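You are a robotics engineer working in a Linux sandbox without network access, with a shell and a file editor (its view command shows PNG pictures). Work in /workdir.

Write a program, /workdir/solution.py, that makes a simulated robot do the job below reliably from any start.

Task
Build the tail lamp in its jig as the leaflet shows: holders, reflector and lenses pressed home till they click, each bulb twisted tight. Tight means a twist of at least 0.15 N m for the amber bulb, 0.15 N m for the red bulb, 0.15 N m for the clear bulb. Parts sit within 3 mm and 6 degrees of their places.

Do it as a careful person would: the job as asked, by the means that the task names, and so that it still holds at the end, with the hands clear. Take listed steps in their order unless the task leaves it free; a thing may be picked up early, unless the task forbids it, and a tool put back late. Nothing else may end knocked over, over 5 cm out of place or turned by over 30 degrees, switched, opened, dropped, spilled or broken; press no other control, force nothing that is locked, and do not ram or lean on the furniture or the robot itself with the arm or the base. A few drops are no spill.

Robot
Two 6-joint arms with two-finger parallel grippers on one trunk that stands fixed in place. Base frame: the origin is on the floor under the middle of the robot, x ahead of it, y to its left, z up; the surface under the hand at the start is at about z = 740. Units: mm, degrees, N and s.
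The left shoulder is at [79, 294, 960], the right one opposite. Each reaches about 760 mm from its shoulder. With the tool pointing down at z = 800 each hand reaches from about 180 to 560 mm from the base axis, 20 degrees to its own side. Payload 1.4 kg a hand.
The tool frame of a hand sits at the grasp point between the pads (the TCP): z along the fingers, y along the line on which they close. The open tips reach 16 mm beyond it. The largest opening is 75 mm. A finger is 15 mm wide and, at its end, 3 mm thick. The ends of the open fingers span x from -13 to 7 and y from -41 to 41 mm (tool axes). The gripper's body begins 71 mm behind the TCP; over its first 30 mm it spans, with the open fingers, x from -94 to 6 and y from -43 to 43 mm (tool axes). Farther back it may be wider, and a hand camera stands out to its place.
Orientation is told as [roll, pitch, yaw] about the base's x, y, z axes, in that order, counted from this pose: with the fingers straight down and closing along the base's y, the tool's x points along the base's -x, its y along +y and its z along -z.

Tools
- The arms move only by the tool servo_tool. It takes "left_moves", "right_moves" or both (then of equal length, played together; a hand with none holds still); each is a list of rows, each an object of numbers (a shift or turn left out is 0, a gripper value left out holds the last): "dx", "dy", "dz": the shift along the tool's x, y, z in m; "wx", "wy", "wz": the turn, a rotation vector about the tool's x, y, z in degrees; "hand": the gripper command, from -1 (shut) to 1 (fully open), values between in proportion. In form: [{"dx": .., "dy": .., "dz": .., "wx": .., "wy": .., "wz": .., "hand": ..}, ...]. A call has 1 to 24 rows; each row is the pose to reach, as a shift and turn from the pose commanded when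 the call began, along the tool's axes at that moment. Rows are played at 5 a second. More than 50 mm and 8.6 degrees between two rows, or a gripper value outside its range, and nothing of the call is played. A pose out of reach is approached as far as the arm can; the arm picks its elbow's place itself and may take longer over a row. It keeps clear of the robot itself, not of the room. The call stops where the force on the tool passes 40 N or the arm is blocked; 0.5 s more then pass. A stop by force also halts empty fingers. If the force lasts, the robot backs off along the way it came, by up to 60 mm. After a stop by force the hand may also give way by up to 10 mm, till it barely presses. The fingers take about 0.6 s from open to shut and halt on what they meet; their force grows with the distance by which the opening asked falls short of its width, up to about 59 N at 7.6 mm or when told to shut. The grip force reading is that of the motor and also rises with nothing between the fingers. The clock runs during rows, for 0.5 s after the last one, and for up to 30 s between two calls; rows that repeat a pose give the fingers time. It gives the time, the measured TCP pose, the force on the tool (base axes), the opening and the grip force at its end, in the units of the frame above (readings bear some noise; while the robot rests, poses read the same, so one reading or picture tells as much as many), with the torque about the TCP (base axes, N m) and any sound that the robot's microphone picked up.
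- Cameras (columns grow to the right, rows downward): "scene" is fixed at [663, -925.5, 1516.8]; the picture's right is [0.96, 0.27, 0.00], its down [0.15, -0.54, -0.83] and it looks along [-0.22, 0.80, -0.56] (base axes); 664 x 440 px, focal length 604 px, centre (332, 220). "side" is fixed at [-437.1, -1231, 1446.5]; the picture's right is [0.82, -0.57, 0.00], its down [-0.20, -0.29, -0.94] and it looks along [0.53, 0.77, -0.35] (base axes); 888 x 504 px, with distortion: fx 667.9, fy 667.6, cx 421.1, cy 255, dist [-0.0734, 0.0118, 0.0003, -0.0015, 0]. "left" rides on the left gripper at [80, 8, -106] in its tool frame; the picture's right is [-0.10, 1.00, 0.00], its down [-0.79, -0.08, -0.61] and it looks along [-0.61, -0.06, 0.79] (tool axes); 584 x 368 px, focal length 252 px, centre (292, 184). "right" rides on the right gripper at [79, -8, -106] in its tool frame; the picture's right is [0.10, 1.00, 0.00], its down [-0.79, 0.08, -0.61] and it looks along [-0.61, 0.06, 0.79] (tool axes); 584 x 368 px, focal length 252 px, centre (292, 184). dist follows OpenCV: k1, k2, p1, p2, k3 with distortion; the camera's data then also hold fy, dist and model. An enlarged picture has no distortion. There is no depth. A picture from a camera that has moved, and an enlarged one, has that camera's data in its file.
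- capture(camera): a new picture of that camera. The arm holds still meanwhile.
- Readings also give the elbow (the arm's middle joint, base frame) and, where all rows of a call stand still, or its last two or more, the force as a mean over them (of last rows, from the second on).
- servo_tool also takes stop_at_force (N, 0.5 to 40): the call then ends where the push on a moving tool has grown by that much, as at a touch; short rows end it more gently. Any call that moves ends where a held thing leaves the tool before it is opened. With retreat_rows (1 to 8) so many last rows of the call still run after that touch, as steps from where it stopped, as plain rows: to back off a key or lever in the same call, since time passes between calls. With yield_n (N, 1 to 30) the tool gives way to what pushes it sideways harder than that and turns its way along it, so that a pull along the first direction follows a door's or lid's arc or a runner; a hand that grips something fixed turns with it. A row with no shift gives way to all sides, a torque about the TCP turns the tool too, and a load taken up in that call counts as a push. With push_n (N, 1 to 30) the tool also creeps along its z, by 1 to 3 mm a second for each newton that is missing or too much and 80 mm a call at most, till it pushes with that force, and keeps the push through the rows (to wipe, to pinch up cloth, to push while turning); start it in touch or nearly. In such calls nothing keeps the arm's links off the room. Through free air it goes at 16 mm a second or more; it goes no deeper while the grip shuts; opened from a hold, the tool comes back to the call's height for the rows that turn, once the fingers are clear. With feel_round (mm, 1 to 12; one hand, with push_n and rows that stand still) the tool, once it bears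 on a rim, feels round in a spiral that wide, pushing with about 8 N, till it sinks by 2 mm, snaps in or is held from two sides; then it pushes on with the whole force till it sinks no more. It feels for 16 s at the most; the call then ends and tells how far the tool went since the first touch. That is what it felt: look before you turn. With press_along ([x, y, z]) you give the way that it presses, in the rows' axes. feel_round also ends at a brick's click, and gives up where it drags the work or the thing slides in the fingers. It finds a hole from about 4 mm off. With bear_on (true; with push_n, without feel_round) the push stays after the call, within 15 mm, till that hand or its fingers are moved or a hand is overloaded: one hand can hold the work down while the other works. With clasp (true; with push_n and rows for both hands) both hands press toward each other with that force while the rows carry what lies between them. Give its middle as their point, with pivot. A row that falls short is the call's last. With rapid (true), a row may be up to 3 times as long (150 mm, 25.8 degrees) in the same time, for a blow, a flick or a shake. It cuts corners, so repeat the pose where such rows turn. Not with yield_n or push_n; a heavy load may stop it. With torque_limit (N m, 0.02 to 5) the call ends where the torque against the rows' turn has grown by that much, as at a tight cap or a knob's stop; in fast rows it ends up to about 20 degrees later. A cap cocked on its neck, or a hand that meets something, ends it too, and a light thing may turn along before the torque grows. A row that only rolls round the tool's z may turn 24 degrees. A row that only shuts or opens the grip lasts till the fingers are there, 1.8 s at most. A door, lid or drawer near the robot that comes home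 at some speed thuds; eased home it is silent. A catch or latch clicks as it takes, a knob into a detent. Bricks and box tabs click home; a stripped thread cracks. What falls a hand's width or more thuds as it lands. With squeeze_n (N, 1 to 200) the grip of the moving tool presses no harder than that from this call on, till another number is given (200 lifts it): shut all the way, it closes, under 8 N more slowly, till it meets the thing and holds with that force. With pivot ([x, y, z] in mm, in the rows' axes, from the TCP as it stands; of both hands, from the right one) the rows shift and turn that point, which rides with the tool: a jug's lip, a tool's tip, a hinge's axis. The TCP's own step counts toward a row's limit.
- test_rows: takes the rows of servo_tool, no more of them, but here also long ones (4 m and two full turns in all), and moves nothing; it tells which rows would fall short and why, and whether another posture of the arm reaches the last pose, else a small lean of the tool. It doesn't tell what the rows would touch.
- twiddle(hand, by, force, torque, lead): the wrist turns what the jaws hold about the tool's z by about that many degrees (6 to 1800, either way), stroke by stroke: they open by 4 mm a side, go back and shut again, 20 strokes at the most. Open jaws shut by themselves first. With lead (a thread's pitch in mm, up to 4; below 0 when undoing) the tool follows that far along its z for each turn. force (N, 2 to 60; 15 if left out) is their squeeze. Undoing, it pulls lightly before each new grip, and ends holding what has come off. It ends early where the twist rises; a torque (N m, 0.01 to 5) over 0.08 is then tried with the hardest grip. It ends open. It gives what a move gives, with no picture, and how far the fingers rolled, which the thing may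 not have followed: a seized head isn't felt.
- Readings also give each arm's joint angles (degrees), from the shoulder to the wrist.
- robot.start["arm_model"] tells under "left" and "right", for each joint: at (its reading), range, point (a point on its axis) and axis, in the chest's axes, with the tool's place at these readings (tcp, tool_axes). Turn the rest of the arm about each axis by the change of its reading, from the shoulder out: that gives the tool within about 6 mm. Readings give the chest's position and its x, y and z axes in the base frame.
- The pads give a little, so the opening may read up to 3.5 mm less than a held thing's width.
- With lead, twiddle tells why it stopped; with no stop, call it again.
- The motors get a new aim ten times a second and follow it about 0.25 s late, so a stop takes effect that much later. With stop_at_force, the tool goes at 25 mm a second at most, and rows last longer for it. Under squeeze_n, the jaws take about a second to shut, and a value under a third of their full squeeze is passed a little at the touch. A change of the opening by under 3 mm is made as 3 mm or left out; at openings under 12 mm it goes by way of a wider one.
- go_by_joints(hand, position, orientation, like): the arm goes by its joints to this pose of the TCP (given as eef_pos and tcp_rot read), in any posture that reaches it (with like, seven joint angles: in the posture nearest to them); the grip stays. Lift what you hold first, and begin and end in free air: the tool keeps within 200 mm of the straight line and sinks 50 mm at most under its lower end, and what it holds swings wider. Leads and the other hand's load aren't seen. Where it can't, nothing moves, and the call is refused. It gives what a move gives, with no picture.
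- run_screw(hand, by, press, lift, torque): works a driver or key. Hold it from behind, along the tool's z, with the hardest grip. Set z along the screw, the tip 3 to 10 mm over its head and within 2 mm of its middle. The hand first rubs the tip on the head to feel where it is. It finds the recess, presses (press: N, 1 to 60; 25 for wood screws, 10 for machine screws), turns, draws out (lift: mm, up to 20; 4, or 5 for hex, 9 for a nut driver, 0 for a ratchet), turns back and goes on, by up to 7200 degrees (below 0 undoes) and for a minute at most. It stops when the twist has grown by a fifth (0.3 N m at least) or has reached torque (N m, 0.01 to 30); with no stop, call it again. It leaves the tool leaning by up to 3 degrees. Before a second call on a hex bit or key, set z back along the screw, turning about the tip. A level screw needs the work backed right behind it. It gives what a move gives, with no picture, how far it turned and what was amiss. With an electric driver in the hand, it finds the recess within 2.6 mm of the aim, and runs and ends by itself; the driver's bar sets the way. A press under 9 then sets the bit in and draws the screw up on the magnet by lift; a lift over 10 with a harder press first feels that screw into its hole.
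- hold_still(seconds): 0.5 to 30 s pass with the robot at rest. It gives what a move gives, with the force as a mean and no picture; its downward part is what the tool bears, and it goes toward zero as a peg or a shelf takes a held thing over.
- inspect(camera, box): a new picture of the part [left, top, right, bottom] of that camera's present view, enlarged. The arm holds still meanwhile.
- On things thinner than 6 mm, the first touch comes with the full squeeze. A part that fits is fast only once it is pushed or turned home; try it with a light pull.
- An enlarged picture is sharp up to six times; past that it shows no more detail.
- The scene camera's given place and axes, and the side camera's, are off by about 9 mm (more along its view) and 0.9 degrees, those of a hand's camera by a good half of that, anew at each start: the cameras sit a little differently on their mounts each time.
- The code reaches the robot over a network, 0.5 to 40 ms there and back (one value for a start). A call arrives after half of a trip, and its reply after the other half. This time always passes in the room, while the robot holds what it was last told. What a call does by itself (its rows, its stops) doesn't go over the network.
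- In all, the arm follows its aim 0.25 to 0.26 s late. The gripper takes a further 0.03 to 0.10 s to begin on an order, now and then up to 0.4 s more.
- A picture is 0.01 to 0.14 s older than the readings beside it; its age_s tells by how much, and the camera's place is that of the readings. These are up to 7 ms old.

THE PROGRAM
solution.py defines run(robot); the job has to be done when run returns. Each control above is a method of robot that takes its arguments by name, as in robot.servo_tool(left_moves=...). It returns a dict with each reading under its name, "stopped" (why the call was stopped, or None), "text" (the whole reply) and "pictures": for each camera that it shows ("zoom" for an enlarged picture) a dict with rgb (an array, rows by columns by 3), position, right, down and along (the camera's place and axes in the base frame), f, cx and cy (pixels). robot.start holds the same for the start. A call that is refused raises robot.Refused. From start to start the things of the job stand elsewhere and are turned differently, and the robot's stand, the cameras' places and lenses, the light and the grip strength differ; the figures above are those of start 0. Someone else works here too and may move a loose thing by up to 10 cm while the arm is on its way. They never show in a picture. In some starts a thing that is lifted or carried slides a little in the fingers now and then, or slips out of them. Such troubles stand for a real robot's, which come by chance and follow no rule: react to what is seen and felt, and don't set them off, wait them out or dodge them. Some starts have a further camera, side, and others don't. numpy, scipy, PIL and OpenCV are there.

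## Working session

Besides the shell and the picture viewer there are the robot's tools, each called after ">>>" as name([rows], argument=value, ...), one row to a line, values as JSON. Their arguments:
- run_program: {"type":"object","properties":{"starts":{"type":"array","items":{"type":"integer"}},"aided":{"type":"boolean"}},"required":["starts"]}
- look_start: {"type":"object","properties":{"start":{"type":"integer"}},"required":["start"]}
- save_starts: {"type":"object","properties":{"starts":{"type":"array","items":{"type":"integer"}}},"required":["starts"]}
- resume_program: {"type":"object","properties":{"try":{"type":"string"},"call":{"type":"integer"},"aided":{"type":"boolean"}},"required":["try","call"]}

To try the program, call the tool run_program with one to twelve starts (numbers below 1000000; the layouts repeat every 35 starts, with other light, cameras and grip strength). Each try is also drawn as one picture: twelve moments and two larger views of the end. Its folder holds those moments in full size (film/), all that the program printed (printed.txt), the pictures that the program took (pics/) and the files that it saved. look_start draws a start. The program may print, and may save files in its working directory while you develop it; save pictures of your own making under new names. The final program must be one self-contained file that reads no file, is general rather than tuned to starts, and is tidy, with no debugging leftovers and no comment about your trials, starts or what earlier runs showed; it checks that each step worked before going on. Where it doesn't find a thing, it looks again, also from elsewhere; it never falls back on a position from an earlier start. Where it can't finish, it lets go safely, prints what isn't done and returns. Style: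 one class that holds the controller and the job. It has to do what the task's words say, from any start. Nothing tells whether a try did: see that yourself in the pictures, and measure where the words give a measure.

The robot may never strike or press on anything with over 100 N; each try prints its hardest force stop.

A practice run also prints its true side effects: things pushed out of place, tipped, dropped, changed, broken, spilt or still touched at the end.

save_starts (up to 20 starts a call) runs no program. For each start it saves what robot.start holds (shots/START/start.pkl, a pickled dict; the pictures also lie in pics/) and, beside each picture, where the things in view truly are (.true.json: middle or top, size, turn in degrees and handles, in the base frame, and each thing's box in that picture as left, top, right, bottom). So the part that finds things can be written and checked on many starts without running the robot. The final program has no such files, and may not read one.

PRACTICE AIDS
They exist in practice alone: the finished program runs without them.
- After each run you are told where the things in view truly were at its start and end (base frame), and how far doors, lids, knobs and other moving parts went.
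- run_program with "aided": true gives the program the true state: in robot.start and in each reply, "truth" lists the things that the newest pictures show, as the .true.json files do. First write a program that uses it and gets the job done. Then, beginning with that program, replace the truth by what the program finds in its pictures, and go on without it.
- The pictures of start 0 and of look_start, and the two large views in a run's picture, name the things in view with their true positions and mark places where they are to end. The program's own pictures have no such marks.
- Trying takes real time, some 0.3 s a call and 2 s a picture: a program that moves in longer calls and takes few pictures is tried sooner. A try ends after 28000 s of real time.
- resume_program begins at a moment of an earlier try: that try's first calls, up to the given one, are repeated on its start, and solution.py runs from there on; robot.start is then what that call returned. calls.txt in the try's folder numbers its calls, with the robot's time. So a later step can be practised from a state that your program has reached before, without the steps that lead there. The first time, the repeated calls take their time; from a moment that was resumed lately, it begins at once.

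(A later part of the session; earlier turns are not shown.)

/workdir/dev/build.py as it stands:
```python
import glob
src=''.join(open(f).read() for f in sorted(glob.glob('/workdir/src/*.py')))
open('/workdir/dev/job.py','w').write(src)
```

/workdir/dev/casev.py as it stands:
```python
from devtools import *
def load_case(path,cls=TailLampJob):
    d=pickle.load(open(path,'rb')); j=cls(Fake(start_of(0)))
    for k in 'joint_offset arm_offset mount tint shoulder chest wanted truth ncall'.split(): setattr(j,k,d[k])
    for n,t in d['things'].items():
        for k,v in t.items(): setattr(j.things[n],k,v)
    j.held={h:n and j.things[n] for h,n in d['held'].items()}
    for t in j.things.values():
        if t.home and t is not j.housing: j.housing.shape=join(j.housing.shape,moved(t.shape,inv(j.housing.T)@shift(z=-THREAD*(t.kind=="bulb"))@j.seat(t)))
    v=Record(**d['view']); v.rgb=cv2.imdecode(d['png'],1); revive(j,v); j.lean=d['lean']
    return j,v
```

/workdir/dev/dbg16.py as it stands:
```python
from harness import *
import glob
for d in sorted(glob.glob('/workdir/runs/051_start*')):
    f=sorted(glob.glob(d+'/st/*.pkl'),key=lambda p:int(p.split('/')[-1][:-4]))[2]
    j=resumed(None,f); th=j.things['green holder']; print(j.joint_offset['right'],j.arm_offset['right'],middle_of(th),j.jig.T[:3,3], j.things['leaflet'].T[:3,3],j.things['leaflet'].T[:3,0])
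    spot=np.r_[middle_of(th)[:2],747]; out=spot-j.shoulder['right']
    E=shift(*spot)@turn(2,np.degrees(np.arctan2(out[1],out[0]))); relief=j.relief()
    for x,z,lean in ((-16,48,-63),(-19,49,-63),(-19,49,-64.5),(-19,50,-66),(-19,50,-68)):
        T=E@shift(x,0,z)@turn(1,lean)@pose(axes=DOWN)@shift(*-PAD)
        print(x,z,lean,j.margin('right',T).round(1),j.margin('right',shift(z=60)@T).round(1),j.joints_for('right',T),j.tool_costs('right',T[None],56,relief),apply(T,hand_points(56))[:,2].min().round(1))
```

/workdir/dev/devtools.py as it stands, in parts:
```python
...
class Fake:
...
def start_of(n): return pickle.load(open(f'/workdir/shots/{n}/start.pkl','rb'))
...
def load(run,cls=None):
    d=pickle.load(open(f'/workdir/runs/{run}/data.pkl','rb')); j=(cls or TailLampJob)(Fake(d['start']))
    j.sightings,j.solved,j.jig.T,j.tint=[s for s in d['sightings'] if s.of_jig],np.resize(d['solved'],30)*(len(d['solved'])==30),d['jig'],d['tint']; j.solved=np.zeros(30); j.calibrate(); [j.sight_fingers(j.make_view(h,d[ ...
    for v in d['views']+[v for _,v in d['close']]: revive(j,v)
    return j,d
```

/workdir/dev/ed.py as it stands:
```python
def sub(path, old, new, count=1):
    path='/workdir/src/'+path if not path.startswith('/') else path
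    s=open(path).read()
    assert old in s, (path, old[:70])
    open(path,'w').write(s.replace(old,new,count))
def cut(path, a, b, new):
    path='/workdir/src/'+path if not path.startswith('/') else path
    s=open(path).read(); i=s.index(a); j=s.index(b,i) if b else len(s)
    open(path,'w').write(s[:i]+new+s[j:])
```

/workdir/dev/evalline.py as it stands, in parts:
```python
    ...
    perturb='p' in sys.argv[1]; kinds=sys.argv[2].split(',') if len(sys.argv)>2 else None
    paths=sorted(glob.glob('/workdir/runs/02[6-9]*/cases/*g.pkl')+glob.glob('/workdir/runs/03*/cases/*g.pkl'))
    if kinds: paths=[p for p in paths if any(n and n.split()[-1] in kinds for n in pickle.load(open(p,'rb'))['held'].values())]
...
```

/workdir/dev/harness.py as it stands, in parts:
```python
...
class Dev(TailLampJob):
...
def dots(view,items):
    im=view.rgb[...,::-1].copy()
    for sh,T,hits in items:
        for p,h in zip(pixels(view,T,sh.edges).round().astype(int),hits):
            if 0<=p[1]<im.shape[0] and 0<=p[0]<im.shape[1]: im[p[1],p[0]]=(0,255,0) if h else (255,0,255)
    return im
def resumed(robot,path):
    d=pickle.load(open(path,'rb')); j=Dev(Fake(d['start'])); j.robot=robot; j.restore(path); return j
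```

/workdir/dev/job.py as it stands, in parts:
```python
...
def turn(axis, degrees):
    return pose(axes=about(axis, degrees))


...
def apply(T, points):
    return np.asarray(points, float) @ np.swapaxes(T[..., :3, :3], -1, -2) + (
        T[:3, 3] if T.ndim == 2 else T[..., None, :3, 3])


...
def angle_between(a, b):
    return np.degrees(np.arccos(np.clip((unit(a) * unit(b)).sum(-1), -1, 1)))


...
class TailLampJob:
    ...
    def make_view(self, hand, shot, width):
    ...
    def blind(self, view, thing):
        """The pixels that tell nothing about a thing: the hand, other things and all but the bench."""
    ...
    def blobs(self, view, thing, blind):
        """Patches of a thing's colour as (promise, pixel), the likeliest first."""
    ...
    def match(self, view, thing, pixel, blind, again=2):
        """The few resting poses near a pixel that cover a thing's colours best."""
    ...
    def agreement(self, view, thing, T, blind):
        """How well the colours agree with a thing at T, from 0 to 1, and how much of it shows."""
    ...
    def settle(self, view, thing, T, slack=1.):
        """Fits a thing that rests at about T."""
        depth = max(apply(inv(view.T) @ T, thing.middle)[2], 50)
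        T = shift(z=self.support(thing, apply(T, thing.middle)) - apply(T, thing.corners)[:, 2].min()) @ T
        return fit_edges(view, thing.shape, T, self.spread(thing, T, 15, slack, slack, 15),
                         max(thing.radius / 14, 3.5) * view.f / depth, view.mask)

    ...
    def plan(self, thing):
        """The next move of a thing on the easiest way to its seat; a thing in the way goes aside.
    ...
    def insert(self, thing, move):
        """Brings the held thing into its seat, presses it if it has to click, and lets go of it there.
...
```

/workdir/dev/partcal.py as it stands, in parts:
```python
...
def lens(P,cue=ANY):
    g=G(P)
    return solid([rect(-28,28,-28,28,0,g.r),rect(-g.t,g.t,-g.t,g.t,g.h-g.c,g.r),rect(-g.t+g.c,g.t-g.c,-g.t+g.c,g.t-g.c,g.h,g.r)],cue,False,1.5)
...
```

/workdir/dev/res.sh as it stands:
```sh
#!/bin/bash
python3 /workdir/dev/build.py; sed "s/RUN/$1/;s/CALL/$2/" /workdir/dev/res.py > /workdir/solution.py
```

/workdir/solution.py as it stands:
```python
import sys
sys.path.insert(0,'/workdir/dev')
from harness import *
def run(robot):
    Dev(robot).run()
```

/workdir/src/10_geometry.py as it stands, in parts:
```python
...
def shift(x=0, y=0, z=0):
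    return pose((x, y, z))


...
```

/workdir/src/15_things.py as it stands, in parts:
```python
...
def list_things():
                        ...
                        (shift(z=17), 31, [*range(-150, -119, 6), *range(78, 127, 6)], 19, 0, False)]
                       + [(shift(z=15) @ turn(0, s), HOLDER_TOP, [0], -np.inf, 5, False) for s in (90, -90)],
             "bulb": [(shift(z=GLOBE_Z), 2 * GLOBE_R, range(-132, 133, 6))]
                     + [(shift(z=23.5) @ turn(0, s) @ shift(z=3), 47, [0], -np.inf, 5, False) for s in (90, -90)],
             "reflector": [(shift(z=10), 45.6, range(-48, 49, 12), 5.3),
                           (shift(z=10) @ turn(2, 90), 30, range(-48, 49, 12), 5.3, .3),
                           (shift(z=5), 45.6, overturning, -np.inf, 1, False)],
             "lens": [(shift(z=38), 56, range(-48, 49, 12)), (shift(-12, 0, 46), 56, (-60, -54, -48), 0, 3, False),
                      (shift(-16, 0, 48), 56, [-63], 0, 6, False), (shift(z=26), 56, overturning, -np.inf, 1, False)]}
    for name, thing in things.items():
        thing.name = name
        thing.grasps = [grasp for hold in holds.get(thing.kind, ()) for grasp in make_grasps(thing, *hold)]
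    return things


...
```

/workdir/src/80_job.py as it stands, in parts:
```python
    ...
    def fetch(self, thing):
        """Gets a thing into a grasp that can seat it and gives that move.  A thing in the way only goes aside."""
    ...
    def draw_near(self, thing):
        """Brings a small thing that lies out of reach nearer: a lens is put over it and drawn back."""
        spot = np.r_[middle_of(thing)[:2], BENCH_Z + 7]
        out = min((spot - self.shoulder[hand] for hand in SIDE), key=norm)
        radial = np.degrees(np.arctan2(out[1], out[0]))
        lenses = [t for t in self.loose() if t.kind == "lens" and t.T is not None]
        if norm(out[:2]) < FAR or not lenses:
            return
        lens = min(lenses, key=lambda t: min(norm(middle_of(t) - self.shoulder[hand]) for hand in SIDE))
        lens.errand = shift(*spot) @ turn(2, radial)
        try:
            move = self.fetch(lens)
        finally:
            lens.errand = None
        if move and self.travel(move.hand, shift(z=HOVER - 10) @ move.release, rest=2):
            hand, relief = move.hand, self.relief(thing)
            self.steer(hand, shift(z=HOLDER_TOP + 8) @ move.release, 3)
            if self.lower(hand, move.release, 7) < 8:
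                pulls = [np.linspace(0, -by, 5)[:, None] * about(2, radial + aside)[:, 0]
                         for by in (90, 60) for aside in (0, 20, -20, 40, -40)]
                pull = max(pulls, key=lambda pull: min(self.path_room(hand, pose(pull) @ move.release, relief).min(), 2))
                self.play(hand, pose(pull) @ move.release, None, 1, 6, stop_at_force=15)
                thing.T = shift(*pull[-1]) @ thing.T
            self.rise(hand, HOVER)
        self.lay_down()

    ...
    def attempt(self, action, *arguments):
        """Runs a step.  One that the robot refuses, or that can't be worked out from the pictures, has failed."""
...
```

```bash
cd /workdir/dev; sed -i 's/j=resumed(None,f);/j=resumed(Fake(start_of(16)),f);/' dbg16.py; python3 dbg16.py; sed -n 1,140p ../src/30_sight.py
```

```text
[ 0.1  1.  -0.4 -1.5  0.6  2.6] [-7.3 -3.2  5.8] [759.6 -42.2 754.4] [549.4 149.6 748. ] [709.1 188.4 740. ] [ 0.1 -1.   0. ]
-16 48 -63 -5.6 -9.9 [20.1 89.2 18.4 10.3 89.4 -2.6] [999.] 755.1
-19 49 -63 3.3 0.5 [20.1 84.8 27.3  5.8 89.4 -2.6] [21.7] 756.1
-19 49 -64.5 9.1 8.2 [20.1 82.5 33.1  0.8 89.4 -2.6] [18.7] 751.8
-19 50 -66 13.3 13.2 [20.1 81.  37.3 -3.4 89.4 -2.6] [999.] 748.5
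-19 50 -68 17.6 18.3 [20.1 79.8 41.6 -8.5 89.4 -2.6] [999.] 742.8
[ 0.   1.  -0.6 -1.2  0.6  3.1] [-7.4 -2.   4.3] [758.5 -41.  753.5] [549.5 149.9 748. ] [705.3 188.3 740. ] [ 0.1 -1.   0. ]
-16 48 -63 -1.8 -9.6 [20.3 87.3 22.2  8.4 89.3 -3.2] [999.] 755.1
-19 49 -63 5.0 2.3 [20.3 83.8 29.   4.9 89.3 -3.2] [14.7] 756.1
-19 49 -64.5 10.4 9.3 [20.3 81.8 34.4  0.1 89.3 -3.2] [18.5] 751.8
-19 50 -66 14.5 14.2 [20.3 80.4 38.5 -4.  89.3 -3.2] [999.] 748.5
-19 50 -68 18.7 19.2 [20.3 79.2 42.7 -9.1 89.3 -3.2] [999.] 742.8
[ 0.1  1.1 -0.5 -1.4  0.8  2.8] [-7.9 -1.5  6. ] [757.6 -40.2 753. ] [548.8 150.4 748. ] [708.6 189.  740. ] [ 0.1 -1.   0. ]
-16 48 -63 -1.4 -6.1 [20.3 87.1 22.6  8.1 89.1 -2.8] [999.] 755.1
-19 49 -63 5.2 3.0 [20.3 83.7 29.2  4.8 89.1 -2.8] [11.9] 756.1
-19 49 -64.5 10.5 9.7 [20.3 81.8 34.5  0.  89.1 -2.8] [18.4] 751.8
-19 50 -66 14.5 14.4 [20.3 80.3 38.5 -4.1 89.1 -2.8] [999.] 748.5
-19 50 -68 18.7 19.4 [20.3 79.2 42.7 -9.1 89.1 -2.8] [999.] 742.8

    # ------------------------------------------------------------ finding things

    def colour_map(self, view, colour):
        """How surely each pixel has a colour, from 0 to 1."""
        if not view.colours:
            log = np.log((view.smooth + 5) / self.tint[view.hand]).astype(np.float32)
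            view.colours[None] = (log[..., 0] - log[..., 1], log[..., 2] - log[..., 1], log.mean(2))
        if colour not in view.colours:
            inside = [np.minimum(value - low, high - value) / soft + .5
                      for value, (low, high), soft in zip(view.colours[None], COLOURS[colour], (.04, .04, .25))]
            view.colours[colour] = np.clip(np.minimum.reduce(inside), 0, 1)
        return view.colours[colour]

    def balance(self, view):
        """Takes the bench top's colour from a picture that shows mostly the bench."""
        seen = view.smooth[~view.mask] + 5
        seen = seen[seen.sum(1) > np.percentile(seen.sum(1), 35)]
        self.tint[view.hand] = np.median(seen, axis=0)
        view.colours.clear()

    def known(self, *but):
        return [t for t in self.things.values()
                if t.T is not None and all(t is not other for other in but + tuple(self.held.values()))]

    def support(self, thing, spot):
        """The height of what a thing at this spot stands on."""
        height = BENCH_Z
        if thing.kind not in ("jig", "board", "leaflet"):
            for other in self.known(thing):
                if other.kind in ("jig", "board", "housing"):
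                    base = other.shape.solids[0].corners
                    if (np.abs(apply(inv(other.T), np.r_[spot[:2], other.T[2, 3]])[:2]) < base.max(0)[:2]).all():
                        height = max(height, apply(other.T, base)[:, 2].max())
        return height

    def blind(self, view, thing):
        """The pixels that tell nothing about a thing: the hand, other things and all but the bench."""
        out = view.mask.copy()
        if thing is not self.jig:
            out |= ~covered(view, self.jig.T, [(x, y, z) for x in np.linspace(*BENCH_X, 25)
                                               for y in np.linspace(*BENCH_Y, 25) for z in (-JIG_TOP, 30)])
        for other in self.known(thing):
            if other.kind == "leaflet":
                out |= grown(covered(view, other.T, other.shape.edges[:, :3]), int(view.f / 40))
            elif apply(inv(view.T) @ other.T, other.corners)[:, 2].min() > 20:
                for colour, area in painted(view, other, other.T).items():
                    if colour not in ("brown", "wood", "black") or alike(colour, thing.colour):
                        out |= grown(area, int(1.5 + view.f / 250))
        return out

    def blobs(self, view, thing, blind):
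        """Patches of a thing's colour as (promise, pixel), the likeliest first."""
        colours = [thing.colour] + ["black"] * (thing.kind == "reflector" and thing.rests is thing.all_rests)
        found = ((np.max([self.colour_map(view, colour) for colour in colours], 0) > .5) & ~blind).astype(np.uint8)
        found = cv2.morphologyEx(found, cv2.MORPH_OPEN, np.ones((3, 3), np.uint8))
        found = cv2.morphologyEx(found, cv2.MORPH_CLOSE, np.ones((5, 5), np.uint8))
        _, _, stats, centres = cv2.connectedComponentsWithStats(found)
        out = []
        for k in np.argsort(-stats[1:, cv2.CC_STAT_AREA])[:10] + 1:
            spot = on_plane(view, centres[k], BENCH_Z + thing.rests[0][2, 3] + thing.middle[2])
            outline = pixels(view, shift(*spot[:2], BENCH_Z) @ thing.rests[0], thing.corners)
            ratio = stats[k, cv2.CC_STAT_AREA] / max(cv2.contourArea(cv2.convexHull(outline.astype(np.float32))), 1)
            distance = norm(spot - view.T[:3, 3])
            if ratio > .1 and distance < 900:
                out.append((min(ratio / .7, 1, 1.5 / ratio) / (distance + 300), centres[k]))
        return sorted(out, key=lambda blob: -blob[0])

    def match(self, view, thing, pixel, blind, again=2):
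        """The few resting poses near a pixel that cover a thing's colours best."""
        height = apply(thing.rests[0], thing.middle)[2]
        floor = self.support(thing, on_plane(view, pixel, BENCH_Z + 5 + height))
        spot = on_plane(view, pixel, floor + height)
        scale = 24 * apply(inv(view.T), spot)[2] / (thing.radius * view.f)
        warp = np.c_[scale * np.eye(2), 56 - scale * np.asarray(pixel)]
        small = Record(T=view.T, f=view.f * scale, centre=(view.centre - pixel) * scale + 38, size=np.array([76, 76]))
        evidence, tried = {}, []
        for colour in {p.colour for p in thing.shape.patches} & set(COLOURS):
            vote = ((2 * self.colour_map(view, colour) - .9) * ~blind).astype(np.float32)
            evidence[colour] = cv2.warpAffine(cv2.GaussianBlur(vote, (0, 0), max(.4 / scale, .3)), warp, (112, 112))
        for r, rest in enumerate(thing.rests):
            upright = abs(rest[2, 2]) > .9
            span = 360 if not upright else 360 / thing.symmetry if thing.symmetry else 1
            for yaw in np.arange(0, span, 15 if thing.radius < 60 else 6):
                T = shift(*spot[:2], floor) @ turn(2, yaw) @ rest
                score = sum(cv2.matchTemplate(evidence[colour], area.astype(np.float32), cv2.TM_CCORR)
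                            for colour, area in painted(small, thing, T).items() if colour in evidence)
                _, best, _, corner = cv2.minMaxLoc(score)
                moved = on_plane(view, pixel + (np.array(corner) - 18) / scale, spot[2])
                tried.append((best, r, shift(*(moved - spot)) @ T))
        tried.sort(key=lambda entry: -entry[0])
        chosen = [tried[0][1:]]
        for score, r, T in tried:
            same = [other for k, other in chosen if k == r]
            if score > .75 * tried[0][0] and len(same) < 3 and all(self.apart(thing, T, U)[1] > 40 for U in same):
                chosen.append((r, T))
        better = pixels(view, chosen[0][1], thing.middle)
        if again and norm(better - pixel) * scale > (2 if thing.radius > 60 else 8):
            return self.match(view, thing, better, blind, again - 1)
        return [T for _, T in chosen]

    @staticmethod
    def apart(thing, A, B):
        """The distance and the angle between two poses of a thing, but for turns that don't show."""
        distance = norm(apply(A, thing.middle) - apply(B, thing.middle))
        if not thing.symmetry:
            return distance, angle_between(A[:3, 2], B[:3, 2])
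        return distance, min(norm(between(A @ turn(2, 360 * k / thing.symmetry), B)[3:])
                             for k in range(thing.symmetry))

    @staticmethod
    def spread(thing, T, across, up, tilt, yaw):
        """The covariance of a thing's pose from deviations of its middle in the base's axes."""
        J = carried(pose(thing.middle, T[:3, :3].T))
        return J @ np.diag(np.square([across, across, up, tilt, tilt, yaw])) @ J.T

    def agreement(self, view, thing, T, blind):
        """How well the colours agree with a thing at T, from 0 to 1, and how much of it shows."""
        X = apply(inv(view.T) @ T, thing.corners)
        outline = project(view, X).astype(np.float32)
        size = max(cv2.contourArea(cv2.convexHull(outline)), 1)
        rim = int(np.sqrt(size) / 7) + 2
        low, high = np.clip([outline.min(0) - rim, outline.max(0) + rim + 1], 0, view.size).astype(int)
        if X[:, 2].min() < 20 or (high - low).min() < 4:
            return 0., 0.
        window = np.s_[low[1]:high[1], low[0]:high[0]]
        areas = painted(Record(T=view.T, f=view.f, centre=view.centre - low, size=high - low), thing, T)
        whole, open_ = np.logical_or.reduce(list(areas.values())), ~blind[window]
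        right = sum((self.colour_map(view, colour)[window] if colour in COLOURS else area)[area & open_].sum()
                    for colour, area in areas.items())
        spilt = self.colour_map(view, thing.colour)[window][grown(whole, rim) & ~grown(whole, 1) & open_].sum()
        shown = (whole & open_).sum()
        return right / (shown + spilt + 1), min(shown / size, 1.)

    def settle(self, view, thing, T, slack=1.):
        """Fits a thing that rests at about T."""
        depth = max(apply(inv(view.T) @ T, thing.middle)[2], 50)
        T = shift(z=self.support(thing, apply(T, thing.middle)) - apply(T, thing.corners)[:, 2].min()) @ T
        return fit_edges(view, thing.shape, T, self.spread(thing, T, 15, slack, slack, 15),
                         max(thing.radius / 14, 3.5) * view.f / depth, view.mask)
```

View /workdir/runs/051_start16/pics/113_zoom.png

```text
The path /workdir/runs/051_start16/pics/113_zoom.png does not exist. Please provide a valid path.
```

```bash
cd /workdir; grep -n "^11[0-4] " runs/051_start16/calls.txt; ls runs/051_start16/pics | grep "^11[0-9]_"
```

```text
110:110 153.4 s servo_tool
111:111 153.5 s test_rows
112:112 156.8 s servo_tool
113:113 156.8 s inspect
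114:114 159.4 s test_rows
116_left.json
116_left.png
119_left.json
119_left.png
```

```bash
cd /workdir; ls runs/051_start16/pics/*.png | xargs -n1 basename | sort -n | sed -n 25,45p | tr '\n' ' '
```

```text
082_zoom.png 086_zoom.png 094_zoom.png 104_zoom.png 107_zoom.png 116_left.png 119_left.png 128_zoom.png 134_zoom.png 140_zoom.png 143_zoom.png 147_zoom.png 150_zoom.png 153_zoom.png 156_zoom.png 159_zoom.png 163_zoom.png 166_zoom.png 169_zoom.png 175_zoom.png 181_zoom.png 
```

```bash
cd /workdir; for f in 104 107 128 134 140 143 147 150; do python3 -c "
import json;d=json.load(open('runs/051_start16/pics/${f}_zoom.json'));print($f,{k:d[k] for k in d if k in('position','f','camera')})"; done; ls runs/051_start16/pics | wc -l
```

```text
104 {'position': [407.5, 428.0, 982.6], 'f': 374.0}
107 {'position': [506.5, 570.1, 910.0], 'f': 307.9}
128 {'position': [405.4, 195.4, 941.7], 'f': 356.7}
134 {'position': [458.1, -173.6, 977.7], 'f': 1258.0}
140 {'position': [374.1, 361.9, 949.0], 'f': 372.5}
143 {'position': [369.4, 364.1, 949.7], 'f': 370.8}
147 {'position': [370.4, 362.7, 951.6], 'f': 372.5}
150 {'position': [369.6, 362.1, 950.6], 'f': 370.8}
1618
```

View /workdir/runs/051_start16/pics/134_zoom.png

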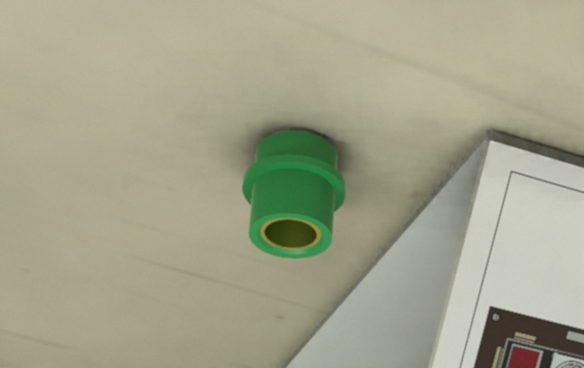

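```bash
cd /workdir/dev; cat > dbg16b.py <<'EOF'
from harness import *
from PIL import Image
j=resumed(Fake(start_of(16)),'/workdir/runs/051_start16/st/108.pkl'); th=j.things['green holder']
d=json.load(open('/workdir/runs/051_start16/pics/134_zoom.json')); print(d.keys())
d['rgb']=np.array(Image.open('/workdir/runs/051_start16/pics/134_zoom.png').convert('RGB'))
d.setdefault('cx',292); d.setdefault('cy',184)
v=j.make_view('right',d,75.)
b=j.blind(v,th); items=[]
for _,px in j.blobs(v,th,b):
    for T in j.match(v,th,px,b)+[th.T]:
        f=j.settle(v,th,T)
        print('start tilt',angle_between(T[:3,2],(0,0,1)).round(),apply(T,th.middle),f and (angle_between(f.T[:3,2],(0,0,1)).round(),apply(f.T,th.middle),round(f.found,2),f.hits.sum(),j.agreement(v,th,f.T,b)))
        if f: items.append(dots(v,[(Record(edges=f.points),f.T,f.hits)])[100:290,200:400])
cv2.imwrite('/tmp/a.png',cv2.resize(np.hstack(items[:6]),None,fx=1.5,fy=1.5))
EOF
python3 dbg16b.py
```

```text
dict_keys(['position', 'right', 'down', 'along', 'f', 'cx', 'cy', 'age_s'])
start tilt 0.0 [758.1 -42.6 755. ] (np.float64(1.0), array([759.8, -41.9, 754. ]), np.float64(0.93), np.int64(43), (np.float64(0.9496479616229105), np.float64(0.9842250056546721)))
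start tilt 73.0 [756.3 -42.5 756.2] (np.float64(72.0), array([759.6, -42.2, 754.4]), np.float64(0.67), np.int64(166), (np.float64(0.834129954353456), np.float64(0.9942618985220091)))
start tilt 102.0 [759.4 -41.9 755.6] (np.float64(101.0), array([758.8, -42.4, 756.2]), np.float64(0.48), np.int64(21), (np.float64(0.802326714310822), 1.0))
start tilt 88.0 [756.8 -43.2 756.1] (np.float64(86.0), array([756. , -43.5, 756.9]), np.float64(0.47), np.int64(110), (np.float64(0.8102541497691516), 1.0))
start tilt 88.0 [754.2 -41.7 756.1] (np.float64(87.0), array([756.6, -42.2, 755.7]), np.float64(0.36), np.int64(85), (np.float64(0.7576131248280943), np.float64(0.9832077520580154)))
start tilt 73.0 [755.9 -41.8 756.2] (np.float64(74.0), array([757.1, -41.7, 755.5]), np.float64(0.32), np.int64(79), (np.float64(0.7539644500877412), np.float64(0.9424857646480401)))
start tilt 102.0 [754.6 -42.4 755.6] (np.float64(102.0), array([754.9, -43.2, 755.3]), np.float64(0.37), np.int64(84), (np.float64(0.7438347037110814), 1.0))
start tilt 73.0 [751.6 -42.9 756.2] (np.float64(73.0), array([748.4, -44.2, 755.8]), np.float64(0.22), np.int64(57), (np.float64(0.7513153183503771), np.float64(0.9100797272840259)))
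start tilt 102.0 [751.5 -45.6 755.6] (np.float64(102.0), array([749.4, -46.6, 755.5]), np.float64(0.18), np.int64(49), (np.float64(0.7517160071052318), np.float64(0.9221297388344732)))
start tilt 88.0 [750.3 -43.5 756.1] (np.float64(89.0), array([750.2, -43.2, 756.4]), np.float64(0.26), np.int64(10), (np.float64(0.7331350368659575), np.float64(0.8942804103223181)))
start tilt 0.0 [761.  -38.  753.4] (np.float64(1.0), array([759.6, -42. , 754.2]), np.float64(0.98), np.int64(43), (np.float64(0.9491125338713478), np.float64(0.98459907137339)))
```

```bash
cd /workdir; sed -n 76,174p src/10_geometry.py; sed -n 368,470p src/10_geometry.py
```

```text
def apply(T, points):
    return np.asarray(points, float) @ np.swapaxes(T[..., :3, :3], -1, -2) + (
        T[:3, 3] if T.ndim == 2 else T[..., None, :3, 3])


def unit(v):
    return np.asarray(v, float) / np.maximum(norm(v, axis=-1, keepdims=True), 1e-9)


def angle_between(a, b):
    return np.degrees(np.arccos(np.clip((unit(a) * unit(b)).sum(-1), -1, 1)))


def ramp(value, zero, one):
    return np.clip((value - zero) / (one - zero), 0, 1)


# ---------------------------------------------------------------- shapes
# A shape is a set of convex solids with sample points along their edges.  A row of `edges` holds
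# the point, the tangent, the normals of both faces, the outward direction, the colour step that
# is expected toward the inside (zero: any) and 0, 1 or 2 for outline only, crease or paint.

ANY, BRIGHT, DARK = (0, 0, 0), (.33, .33, .33), (-.33, -.33, -.33)
CUE = {"green": (-.7, 1, -.3), "blue": (-.7, -.2, .9), "yellow": (.45, .45, -.9),
       "amber": (.8, 0, -.8), "red": (.8, -.5, -.3), "clear": (-.85, 0, 1.3), "white": BRIGHT}


def ring(radius, z, x=0, y=0, n=40):
    a = np.arange(n) * 2 * np.pi / n
    return np.c_[x + radius * np.cos(a), y + radius * np.sin(a), np.full(n, z)]


def rect(half_x, half_y, z, x=0, y=0, radius=0):
    corners = []
    for k, (sx, sy) in enumerate(((1, 1), (-1, 1), (-1, -1), (1, -1))):
        for a in np.radians(90 * k + np.array([0, 30, 60, 90] if radius else [0])):
            corners.append((x + sx * (half_x - radius) + radius * np.cos(a),
                            y + sy * (half_y - radius) + radius * np.sin(a), z))
    return np.array(corners)


def edge_rows(a, b, gap, normals, outward, cue, kind):
    n = max(1, round(norm(b - a) / gap))
    points = a + (b - a) * (np.arange(n)[:, None] + .5) / n
    return np.c_[points, np.tile(np.r_[unit(b - a), normals, outward, cue, kind], (n, 1))]


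def solid(outlines, colour=None, cue=ANY, creases=False, gap=2.):
    corners = np.vstack(outlines)
    hull = ConvexHull(corners)
    normals, rows = hull.equations[:, :3], []
    for f, neighbours in enumerate(hull.neighbors):
        for k, g in enumerate(neighbours):
            flat = normals[f] @ normals[g]
            if g > f and flat < .9998:
                a, b = corners[np.delete(hull.simplices[f], k)]
                rows.append(edge_rows(a, b, gap, np.r_[normals[f], normals[g]],
                                      unit(normals[f] + normals[g]), cue, creases and flat < .85))
    body = Record(corners=corners, planes=np.unique(hull.equations.round(4), axis=0), colour=colour)
    return Record(edges=np.vstack(rows), solids=[body], patches=[body])


def paint(outline, colour=None, cue=ANY, gap=2., up=(0, 0, 1)):
    rows = [edge_rows(a, b, gap, np.r_[up, up], np.cross(unit(b - a), (0, 0, 1)), cue, 2)
            for a, b in zip(outline, np.roll(outline, -1, 0))]
    patches = [Record(corners=outline, colour=colour)] if colour else []
    return Record(edges=np.vstack(rows), solids=[], patches=patches)


def join(*shapes):
    return Record(edges=np.vstack([s.edges for s in shapes]),
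                  solids=[b for s in shapes for b in s.solids],
                  patches=[b for s in shapes for b in s.patches])


def moved(shape, T):
    """A shape's edges and solids in the axes in which it lies at T."""
    E, R = shape.edges.copy(), T[:3, :3]
    E[:, :3], E[:, 3:15] = apply(T, E[:, :3]), (E[:, 3:15].reshape(-1, 4, 3) @ R.T).reshape(-1, 12)
    solids = [Record(corners=apply(T, b.corners), planes=b.planes @ inv(T), colour=b.colour) for b in shape.solids]
    return Record(edges=E, solids=solids, patches=solids)


def hidden(eye, points, solids, margin=.3):
    """Which points have one of the solids between them and the eye."""
    out = np.zeros(len(points), bool)
    for body in solids:
        a = body.planes[:, :3] @ eye + body.planes[:, 3] + margin
        b = points @ body.planes[:, :3].T + body.planes[:, 3] + margin
        t = a / np.where(np.abs(a - b) < 1e-9, 1e-9, a - b)
        enter = np.where((a > 0) & (b <= 0), t, 0).max(1)
        leave = np.where((a <= 0) & (b > 0), t, 1).min(1)
        out |= ~((a > 0) & (b > 0)).any(1) & (enter < leave)
    return out


# Jig and housing share their axes: x runs from the amber end to the reflector, z is up.


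# ---------------------------------------------------------------- pictures

def project(view, points):
    """Pixels of points that are given in the camera's axes."""
    return points[..., :2] / np.maximum(points[..., 2:], 1) * view.f + view.centre


def pixels(view, T, points):
    return project(view, apply(inv(view.T) @ T, points))


def on_plane(view, pixel, z):
    ray = view.T[:3, :3] @ np.r_[(np.asarray(pixel) - view.centre) / view.f, 1]
    return view.T[:3, 3] + ray * (z - view.T[2, 3]) / min(ray[2], -1e-3)


def fill(image, outline, value=1):
    hull = cv2.convexHull((np.clip(outline, -4000, 4000) * 8).astype(np.int32))
    cv2.fillConvexPoly(image, hull, value, cv2.LINE_8, 3)


def visible_edges(view, shape, T, mask):
    """The shape's edge samples that show when it lies at T in the camera's axes."""
    E, eye = shape.edges, inv(T)[:3, 3]
    sight = unit(eye - E[:, :3])
    facing1, facing2 = (sight * E[:, 6:9]).sum(1), (sight * E[:, 9:12]).sum(1)
    outline = (facing1 > 0) != (facing2 > 0)
    keep = outline | ((np.minimum(facing1, facing2) > .12) & (E[:, 18] > 0))
    E, outline = E[keep], outline[keep]
    X = apply(T, E[:, :3])
    u = project(view, X)
    keep = (X[:, 2] > 30) & (u > 3).all(1) & (u < view.size - 4).all(1)
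    column, row = u[keep].round().astype(int).T
    keep[keep] = ~mask[row, column]
    if keep.sum() > 400:
        # Far and finely drawn edges must not outweigh near ones: one sample is kept in each small square.
        squares = (u[keep] * 90 / view.f).astype(int) @ (1, 1000)
        keep[keep] = np.isin(np.arange(len(squares)), np.unique(squares, return_index=True)[1])
    keep[keep] = ~hidden(eye, E[keep, :3] + 1.3 * E[keep, 6:9] * (E[keep, 18:] > 1), shape.solids)
    E, X, u, outline = E[keep], X[keep], u[keep], outline[keep]
    if len({body.colour for body in shape.solids}) == 1:
        outline &= ~hidden(eye, 2 * E[:, :3] - eye, shape.solids)
    tangent = project(view, X + E[:, 3:6] @ T[:3, :3].T * .1) - u
    outward = project(view, X + E[:, 12:15] @ T[:3, :3].T * .1) - u
    normal = unit(tangent[:, ::-1] * (1, -1))
    normal *= np.where((normal * outward).sum(1) < 0, -1, 1)[:, None]
    return E[:, :3], u, normal, E[:, 15:18] * (outline | (E[:, 18] > 1))[:, None]


def edge_response(view, u, normal, cue, reach):
    """How strong a fitting edge the picture has at each pixel along the normals, out to one beyond reach."""
    line = u[:, None] + np.arange(-reach - 2, reach + 2.01)[None, :, None] * normal[:, None]
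    across = (normal[:, ::-1] * (1, -1))[:, None]
    profile = sum(cv2.remap(view.smooth, (line + k * across).astype(np.float32), None, cv2.INTER_LINEAR,
                            borderMode=cv2.BORDER_REPLICATE) for k in (-1.2, 0, 1.2)) / 3
    slope = (profile[:, :-2] - profile[:, 2:]) / 2
    r = np.where(cue.any(1)[:, None], (slope * cue[:, None]).sum(2), np.sqrt((slope ** 2).mean(2)))
    return r, np.maximum(r[:, 1:-1], 0) * (r[:, 1:-1] >= r[:, :-2]) * (r[:, 1:-1] > r[:, 2:])


def nearest_edges(view, u, normal, cue, reach):
    """How far along each normal the picture has a fitting edge, and how strong it is."""
    r, peaks = edge_response(view, u, normal, cue, reach)
    merit = np.sqrt(peaks) * np.exp(-.5 * np.linspace(-1, 1, 2 * reach + 1) ** 2)
    k, j = merit.argmax(1) + 1, np.arange(len(u))
    a, b, c = r[j, k - 1], r[j, k], r[j, k + 1]
    offset = k - 1 - reach + np.clip(.5 * (a - c) / np.minimum(a - 2 * b + c, -1e-6), -.5, .5)
    return offset, b * (merit.max(1) > 0)


def edge_motion(view, T, X, normal):
    """By how many pixels edge samples move along their normals for small steps of their shape."""
    Y = apply(T, X)
    g = np.c_[normal, -(normal * Y[:, :2]).sum(1) / Y[:, 2]] / Y[:, 2:] * view.f @ T[:3, :3]
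    return np.c_[g, np.radians(np.cross(X, g))]


def sharpness(view):
    """Within how many pixels an edge is still the same edge."""
    return 2 + view.f / 700


def likely_poses(view, shape, T, cov, mask, count):
    """The poses, within the covariance round T, at which most of a shape's edges meet edges of the picture."""
    local, root, width = inv(view.T) @ T, np.linalg.cholesky(cov), sharpness(view)
    samples = visible_edges(view, shape, local, mask)
    X, u, normal, cue = (a[::len(a) // 250 + 1] for a in samples)
    if len(X) < 15:
        return []
    J = edge_motion(view, local, X, normal) @ root
    _, sizes, modes = np.linalg.svd(J / np.sqrt(len(X)), full_matrices=False)
    ticks = [np.arange(-n, n + 1) * 3.2 / max(n, 1) for n in np.minimum(4 * sizes[:3] / width, 16).astype(int)]
    Z = np.stack(np.meshgrid(*ticks), -1).reshape(-1, 3) @ modes[:3]
    Z = Z[norm(Z, axis=1) < 3.6]
    offsets = np.clip(Z @ J.T, -150, 150).round().astype(int)
    reach = np.abs(offsets).max() + 4
    trust = ramp(edge_response(view, u, normal, cue, reach)[1], .7, 5)
    near = np.maximum.reduce([np.roll(trust, k, 1) * np.exp(-(k / width) ** 2) for k in range(-4, 5)])
    merit = 2 * near[np.arange(len(X)), offsets + reach].mean(1) - (Z ** 2).sum(1) / 60
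    poses = []
    while len(poses) < count and np.isfinite(merit.max()):
```

View /tmp/a.png

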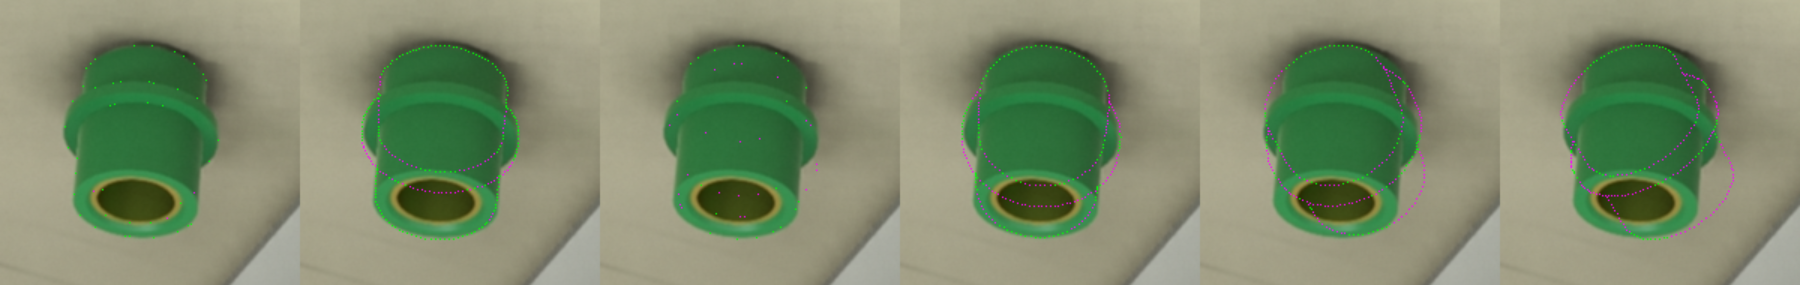

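```bash
cd /workdir; sed -n 470,515p src/10_geometry.py; grep -n "hits\|\.count\|\.merit" src/*.py | cut -c1-170; cat dev/evalclose.py; python3 - <<'EOF'
import sys; sys.path.insert(0,'/workdir/dev')
from devtools import *
for n,t in list_things().items(): print(n,len(t.shape.edges),end='; ')
EOF
```

```text
    while len(poses) < count and np.isfinite(merit.max()):
        k = merit.argmax()
        poses.append(T @ step(root @ Z[k]))
        merit[((offsets - offsets[k]) ** 2).mean(1) < (1.5 * width) ** 2] = -np.inf
    return poses


def fit_edges(view, shape, T, cov, reach, mask, start=None):
    """Moves a shape, expected at T with covariance cov, onto the picture's edges.

    Gives its pose, the picture's information about it and the share of its edges that were found."""
    expected = inv(view.T) @ T
    T, stiffness = expected if start is None else inv(view.T) @ start, inv(cov)
    finest = sharpness(view)
    for reach in np.geomspace(max(reach, finest), finest, 5 if reach > 2.5 * finest else 3).round().astype(int):
        X, u, normal, cue = visible_edges(view, shape, T, mask)
        if len(X) < 15:
            return None
        offset, strength = nearest_edges(view, u, normal, cue, reach)
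        target, trust = u + offset[:, None] * normal, ramp(strength, .7, 3.5)
        # Neighbouring samples share their errors, so many of them count as no more than sixty.
        share = min(1., 60 / len(X)) / (.3 + view.f / 2500) ** 2
        for scale in reach / np.array([1.5, 2, 2.5, 2.5]):
            miss = ((target - project(view, apply(T, X))) * normal).sum(1)
            J = edge_motion(view, T, X, normal)
            weight = share * trust / (1 + (miss / scale) ** 2) ** 2
            information = J.T @ (J * weight[:, None])
            T = T @ step(np.linalg.solve(information + stiffness,
                                         J.T @ (weight * miss) + stiffness @ between(T, expected)))
    found, off = (np.abs(miss) < finest * .55) & (trust > .15), between(expected, T)
    return Record(T=view.T @ T, information=information, found=found.mean(), count=len(X), points=X, hits=found,
                  merit=2 * found.mean() - off @ stiffness @ off / 60)


def ring_strength(view, T):
    """How clearly a picture shows the rings on the top of a lens at T; about .5 where they are, under .2 elsewhere."""
    x, y = np.meshgrid(*2 * [np.arange(-28, 28.1, .5)])
    u = pixels(view, T, np.stack([x, y, np.full_like(x, LENS_TOP - 1)], -1)).astype(np.float32)
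    top = cv2.remap(np.log(view.smooth + 8).mean(2), u, None, cv2.INTER_LINEAR, borderMode=cv2.BORDER_REPLICATE)
    ripple = cv2.GaussianBlur(top, (0, 0), 1) - cv2.GaussianBlur(top, (0, 0), 2.5)
    ripple /= np.sqrt(cv2.GaussianBlur(ripple ** 2, (0, 0), 4)) + .001
    radius = np.hypot(x, y)[10:-10, 10:-10]
    disc = (radius > 3) & (radius < 23)
    waves = [(disc * wave(2 * np.pi * radius / RING_PITCH)).astype(np.float32) for wave in (np.cos, np.sin)]
    return np.hypot(*(cv2.matchTemplate(ripple, wave, cv2.TM_CCORR) for wave in waves)).max() / disc.sum()
src/10_geometry.py:500:    return Record(T=view.T @ T, information=information, found=found.mean(), count=len(X), points=X, hits=found,
src/30_sight.py:158:        return max(fits, key=lambda fit: fit.quality * np.sqrt(fit.hits.sum()), default=None)
src/50_survey.py:10:        if fit and fit.found > max(view.found, .55) and fit.count > 100:
src/60_handling.py:96:        return max(fits, key=lambda fit: fit.merit + fit.colour, default=None)
src/60_handling.py:115:        fit.score = max(fit.hits.sum() - .6 * (~fit.hits).sum(), 0) * (.5 + fit.colour) * (1 - swung / 150)
import sys; sys.path.insert(0,'/workdir/dev')
from devtools import *
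RUNS=['008_start4','008_start17']+[f'009_start{n}' for n in(0,12,16,21,28,32,13,29)]
INV={NAMES.get(n,n):n for n in list_things()}
S={}; ims={}; saved=[]
for run in RUNS:
    j,d=load(run); j.find_leaflet(d['views'][:4]); L=j.things['leaflet']; tr=d['truth']['tail lamp leaflet']; out=[]
    for name,t in j.things.items():
        if name in('jig','leaflet'): continue
        f=j.find(t,d['views']); tr2=d['truth'].get(NAMES.get(name,name))
        if not f: out.append(name+' NONE'); continue
        t.T=f.T; e=middle_of(t)-tr2['centre']; tilt=angle_between(t.T[:3,2],(0,0,1))
        if norm(e)>10 or f.quality<.35: out.append(f"{name} q{f.quality:.2f} c{f.colour:.2f} e{e} t{tilt:.0f}/{tr2['tilt']}")
    print(run,between(shift(*tr['centre'][:2],740)@turn(2,tr['yaw']),L.T)[[0,1,5]],'; '.join(out)); out=[]
    for n,v in d['close']:
        if INV[n]=='board': continue
        t=j.things[INV[n]]; tr=d['truth'][n]; f=j.find(t,[v],np.array(tr['centre']))
        if not f: out.append(t.name+' NONE'); continue
        e=apply(f.T,t.middle)-tr['centre']; tilt=angle_between(f.T[:3,2],(0,0,1)); bad=norm(e)>7 or abs(tilt-tr['tilt'])>12
        if bad or f.quality<.35: out.append(f"{t.name} q{f.quality:.2f} c{f.colour:.2f} e{e} t{tilt:.0f}/{tr['tilt']}")
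        ims.setdefault(t.kind,[]).append(overlay(v,[(t.shape,f.T)])[34:334,122:462])
        saved.append((run,t.name,f.T,bad))
        if not bad:
            A=painted(v,t,f.T); F=np.stack(v.colours[None],-1); free=~v.mask
            for c,a in A.items(): S.setdefault(c+' '+t.kind,[]).append(F[~grown(~a,3)&free][::20])
            w=np.logical_or.reduce(list(A.values()))
            if j.support(t,tr['centre'])==740: S.setdefault('bench',[]).append(F[grown(w,14)&~grown(w,4)&~j.blind(v,t)][::20])
    print('   close:','; '.join(out))
if len(sys.argv)>1:
  for k in [k for k in sorted(S) if len(np.vstack(S[k]))]: print(k.ljust(16),*[np.percentile(np.vstack(S[k])[:,i],[2,10,50,90,98]).round(2).tolist() for i in range(3)])
for k in ims: mont(ims[k],6,.85,f'/tmp/{k}.png')
pickle.dump(saved,open('/tmp/closefits.pkl','wb'))
jig 1750; leaflet 372; board 984; housing 1804; amber lens 1132; red lens 1132; clear lens 1132; green holder 1920; blue holder 1920; yellow holder 1920; reflector 812; amber bulb 2384; red bulb 2384; clear bulb 2384; 
```

```bash
cd /workdir/dev; sed -i "s#paths=sorted(glob.glob('/workdir/runs/02\[6-9\]\*/cases/\*g.pkl')+glob.glob('/workdir/runs/03\*/cases/\*g.pkl'))#paths=sorted(glob.glob('/workdir/runs/03[89]*/cases/*g.pkl')+glob.glob('/workdir/runs/04[02]*/cases/*g.pkl'))#" evalline.py; (time python3 evalline.py n holder,lens,bulb,reflector) 2>&1 | cut -c1-700 > /tmp/base.txt; cat /tmp/base.txt
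```

```text
none ['038_start13/cases/0395g']
holder 217 xy med 0.88 p90 1.73 max 4.9 z mean 0.0 sd 0.8 slid 1 cpu 0.16 0.34
    038s15#0124[0.2 2.7 0.5]t-1 038s15#0127[0.2 2.7 0.8]t0 038s18#0117[ 1.5  3.5 -0.9]t-1 038s18#0217[ 4.5 -1.9 -1.4]t-2 038s18#0220[ 3.1 -2.2 -0.8]t-1
bulb 220 xy med 1.12 p90 2.43 max 9.4 z mean 0.1 sd 1.2 slid 15 cpu 0.72 0.78
    038s15#0362[-4.6  1.4  0.8]t6S 038s15#0366[-2.5  0.7  0.7]t-0 038s17#0380[-2.1 -2.   0.2]t4S 038s18#0456[-5.3  0.4  0.6]t7S 039s20#0352[-3.5  1.8  0.9]t4S 040s24#0429[ 2.4  1.2 -1.9]t-1 040s28#0440[ 2.7  0.3 -0.9]t-0 040s28#0443[ 3.1  0.5 -1. ]t-1 040s29#0335[0.4 0.  1. ]t-19 040s29#0368[-4.   1.1  0.6]t6S 040s29#0374[-2.5  1.5  0. ]t4S 040s34#0330[ 9.3 -1.1 -2.9]t8S 040s34#0336[ 3.8 -0.6  3.7]t-1 042s43#0345[-4.4  0.4  0.7]t2S 042s45#0296[ 1.2  2.5 -1. ]t-1 042s52#0366[-7.   1.2  1.2]t7S 042s63#0273[1.2 3.1 1. ]t1 042s63#0418[ 2.7  0.5 -0.5]t-0 042s68#0330[ 0.3 -0.3 -0. ]t10S
reflector 85 xy med 1.22 p90 1.99 max 6.8 z mean 0.2 sd 1.3 slid 5 cpu 0.12 0.38
    038s18#0514[ 1.4 -2.4 -3.8]t20S 040s29#0423[-0.3 -1.8 -6. ]t21S 040s29#0437[ 0.8  6.7 -3.8]t1S 040s29#0444[-0.6 -0.6 -4.6]t15S 042s39#0417[-0.3  4.8  1.6]t1
lens 191 xy med 1.18 p90 2.44 max 5.2 z mean -0.6 sd 1.0 slid 3 cpu 0.25 0.38
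    038s13#0590[-0.6 -4.   0. ]t0 038s18#0552[ 0.7  0.8 -5.6]t1 039s23#0544[ 0.8 -3.1  0.7]t-2 039s23#0548[ 0.7 -3.1  0.9]t-1 039s25#0420[ 0.4 -5.2 -1.1]t2 039s25#0424[-0.1 -5.  -1.2]t-2 040s19#0572[0.4 2.6 0.3]t-1 040s28#0554[0.6 3.6 0.9]t0 040s29#0533[-0.   4.3 -0.4]t-2 040s31#0459[ 0.8  2.8 -0.4]t0 042s45#0509[ 2.1  1.8 -1.1]t-0 042s63#0531[0.1 3.7 0. ]t2 042s63#0547[ 1.9 -4.  -0.5]t20S 042s63#0565[ 1.9  2.4 -4.3]t34S

real	7m36.356s
user	14m37.417s
sys	0m5.957s
```

```bash
cd /workdir/dev; python3 - <<'EOF'
from ed import *
sub('10_geometry.py','''    if keep.sum() > 400:
        # Far and finely drawn edges must not outweigh near ones: one sample is kept in each small square.''','''    if keep.sum() > 400 and np.ptp(shape.edges[:, 0]) > 100:
        # A long thing's far edges must not outweigh its near ones: one sample is kept in each small square.''')
sub('15_things.py','(shift(-16, 0, 48), 56, [-63], 0, 6, False)','(shift(-19, 0, 49), 56, [-64], 0, 6, False)')
EOF
python3 build.py; (time python3 evalline.py n holder,lens,bulb,reflector) 2>&1 | cut -c1-700 > /tmp/new.txt; cat /tmp/new.txt
```

```text
none ['038_start13/cases/0395g']
holder 217 xy med 0.87 p90 1.75 max 4.9 z mean 0.0 sd 0.8 slid 0 cpu 0.16 0.34
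    038s15#0124[0.2 2.7 0.5]t-1 038s15#0127[0.2 2.7 0.8]t0 038s18#0117[ 1.5  3.5 -0.9]t-1 038s18#0217[ 4.5 -1.9 -1.4]t-2 038s18#0220[ 3.1 -2.2 -0.8]t-1
bulb 220 xy med 1.12 p90 2.43 max 9.4 z mean 0.1 sd 1.2 slid 15 cpu 0.72 0.79
    038s15#0362[-4.6  1.4  0.8]t6S 038s15#0366[-2.5  0.7  0.7]t-0 038s17#0380[-2.1 -2.   0.2]t4S 038s18#0456[-5.3  0.4  0.6]t7S 039s20#0352[-3.5  1.8  0.9]t4S 040s24#0429[ 2.4  1.2 -1.9]t-1 040s28#0440[ 2.7  0.3 -0.9]t-0 040s28#0443[ 3.1  0.5 -1. ]t-1 040s29#0335[0.4 0.  1. ]t-19 040s29#0368[-4.   1.1  0.6]t6S 040s29#0374[-2.5  1.5  0. ]t4S 040s34#0330[ 9.3 -1.1 -2.9]t8S 040s34#0336[ 3.8 -0.6  3.7]t-1 042s43#0345[-4.4  0.4  0.7]t2S 042s45#0296[ 1.2  2.5 -1. ]t-1 042s52#0366[-7.   1.2  1.2]t7S 042s63#0273[1.2 3.1 1. ]t1 042s63#0418[ 2.7  0.5 -0.5]t-0 042s68#0330[ 0.3 -0.3 -0. ]t10S
reflector 85 xy med 1.22 p90 1.99 max 6.8 z mean 0.2 sd 1.3 slid 5 cpu 0.13 0.38
    038s18#0514[ 1.4 -2.4 -3.8]t20S 040s29#0423[-0.3 -1.8 -6. ]t21S 040s29#0437[ 0.8  6.7 -3.8]t1S 040s29#0444[-0.6 -0.6 -4.6]t15S 042s39#0417[-0.3  4.8  1.6]t1
lens 191 xy med 1.18 p90 2.44 max 5.2 z mean -0.6 sd 1.0 slid 3 cpu 0.26 0.38
    038s13#0590[-0.6 -4.   0. ]t0 038s18#0552[ 0.7  0.8 -5.6]t1 039s23#0544[ 0.8 -3.1  0.7]t-2 039s23#0548[ 0.7 -3.1  0.9]t-1 039s25#0420[ 0.4 -5.2 -1.1]t2 039s25#0424[-0.1 -5.  -1.2]t-2 040s19#0572[0.4 2.6 0.3]t-1 040s28#0554[0.6 3.6 0.9]t0 040s29#0533[-0.   4.3 -0.4]t-2 040s31#0459[ 0.8  2.8 -0.4]t0 042s45#0509[ 2.1  1.8 -1.1]t-0 042s63#0531[0.1 3.7 0. ]t2 042s63#0547[ 1.9 -4.  -0.5]t20S 042s63#0565[ 1.9  2.4 -4.3]t34S

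real	7m37.562s
user	14m44.944s
sys	0m6.040s
```

```bash
cd /workdir/dev; python3 - <<'EOF'
from ed import *
sub('80_job.py','''        lens.errand = shift(*spot) @ turn(2, radial)
        try:
            move = self.fetch(lens)
''','''        lens.errand = shift(*spot) @ turn(2, radial) @ shift(x=-2)
        try:
            move = self.plan(lens).cost < AWKWARD and self.fetch(lens)
''')
EOF
cd ..; dev/res.sh 051_start16 108;  cat >> solution.py <<'EOF'
def b(s,parts):
    s.attempt(s.install,s.things['green holder'])
Dev.build=b
_f=Dev.fetch
def f(s,t):
    s.nf=getattr(s,'nf',0)+1
    if s.nf>3: raise SystemExit
    return _f(s,t)
Dev.fetch=f
EOF
```

```text
(no output)
```

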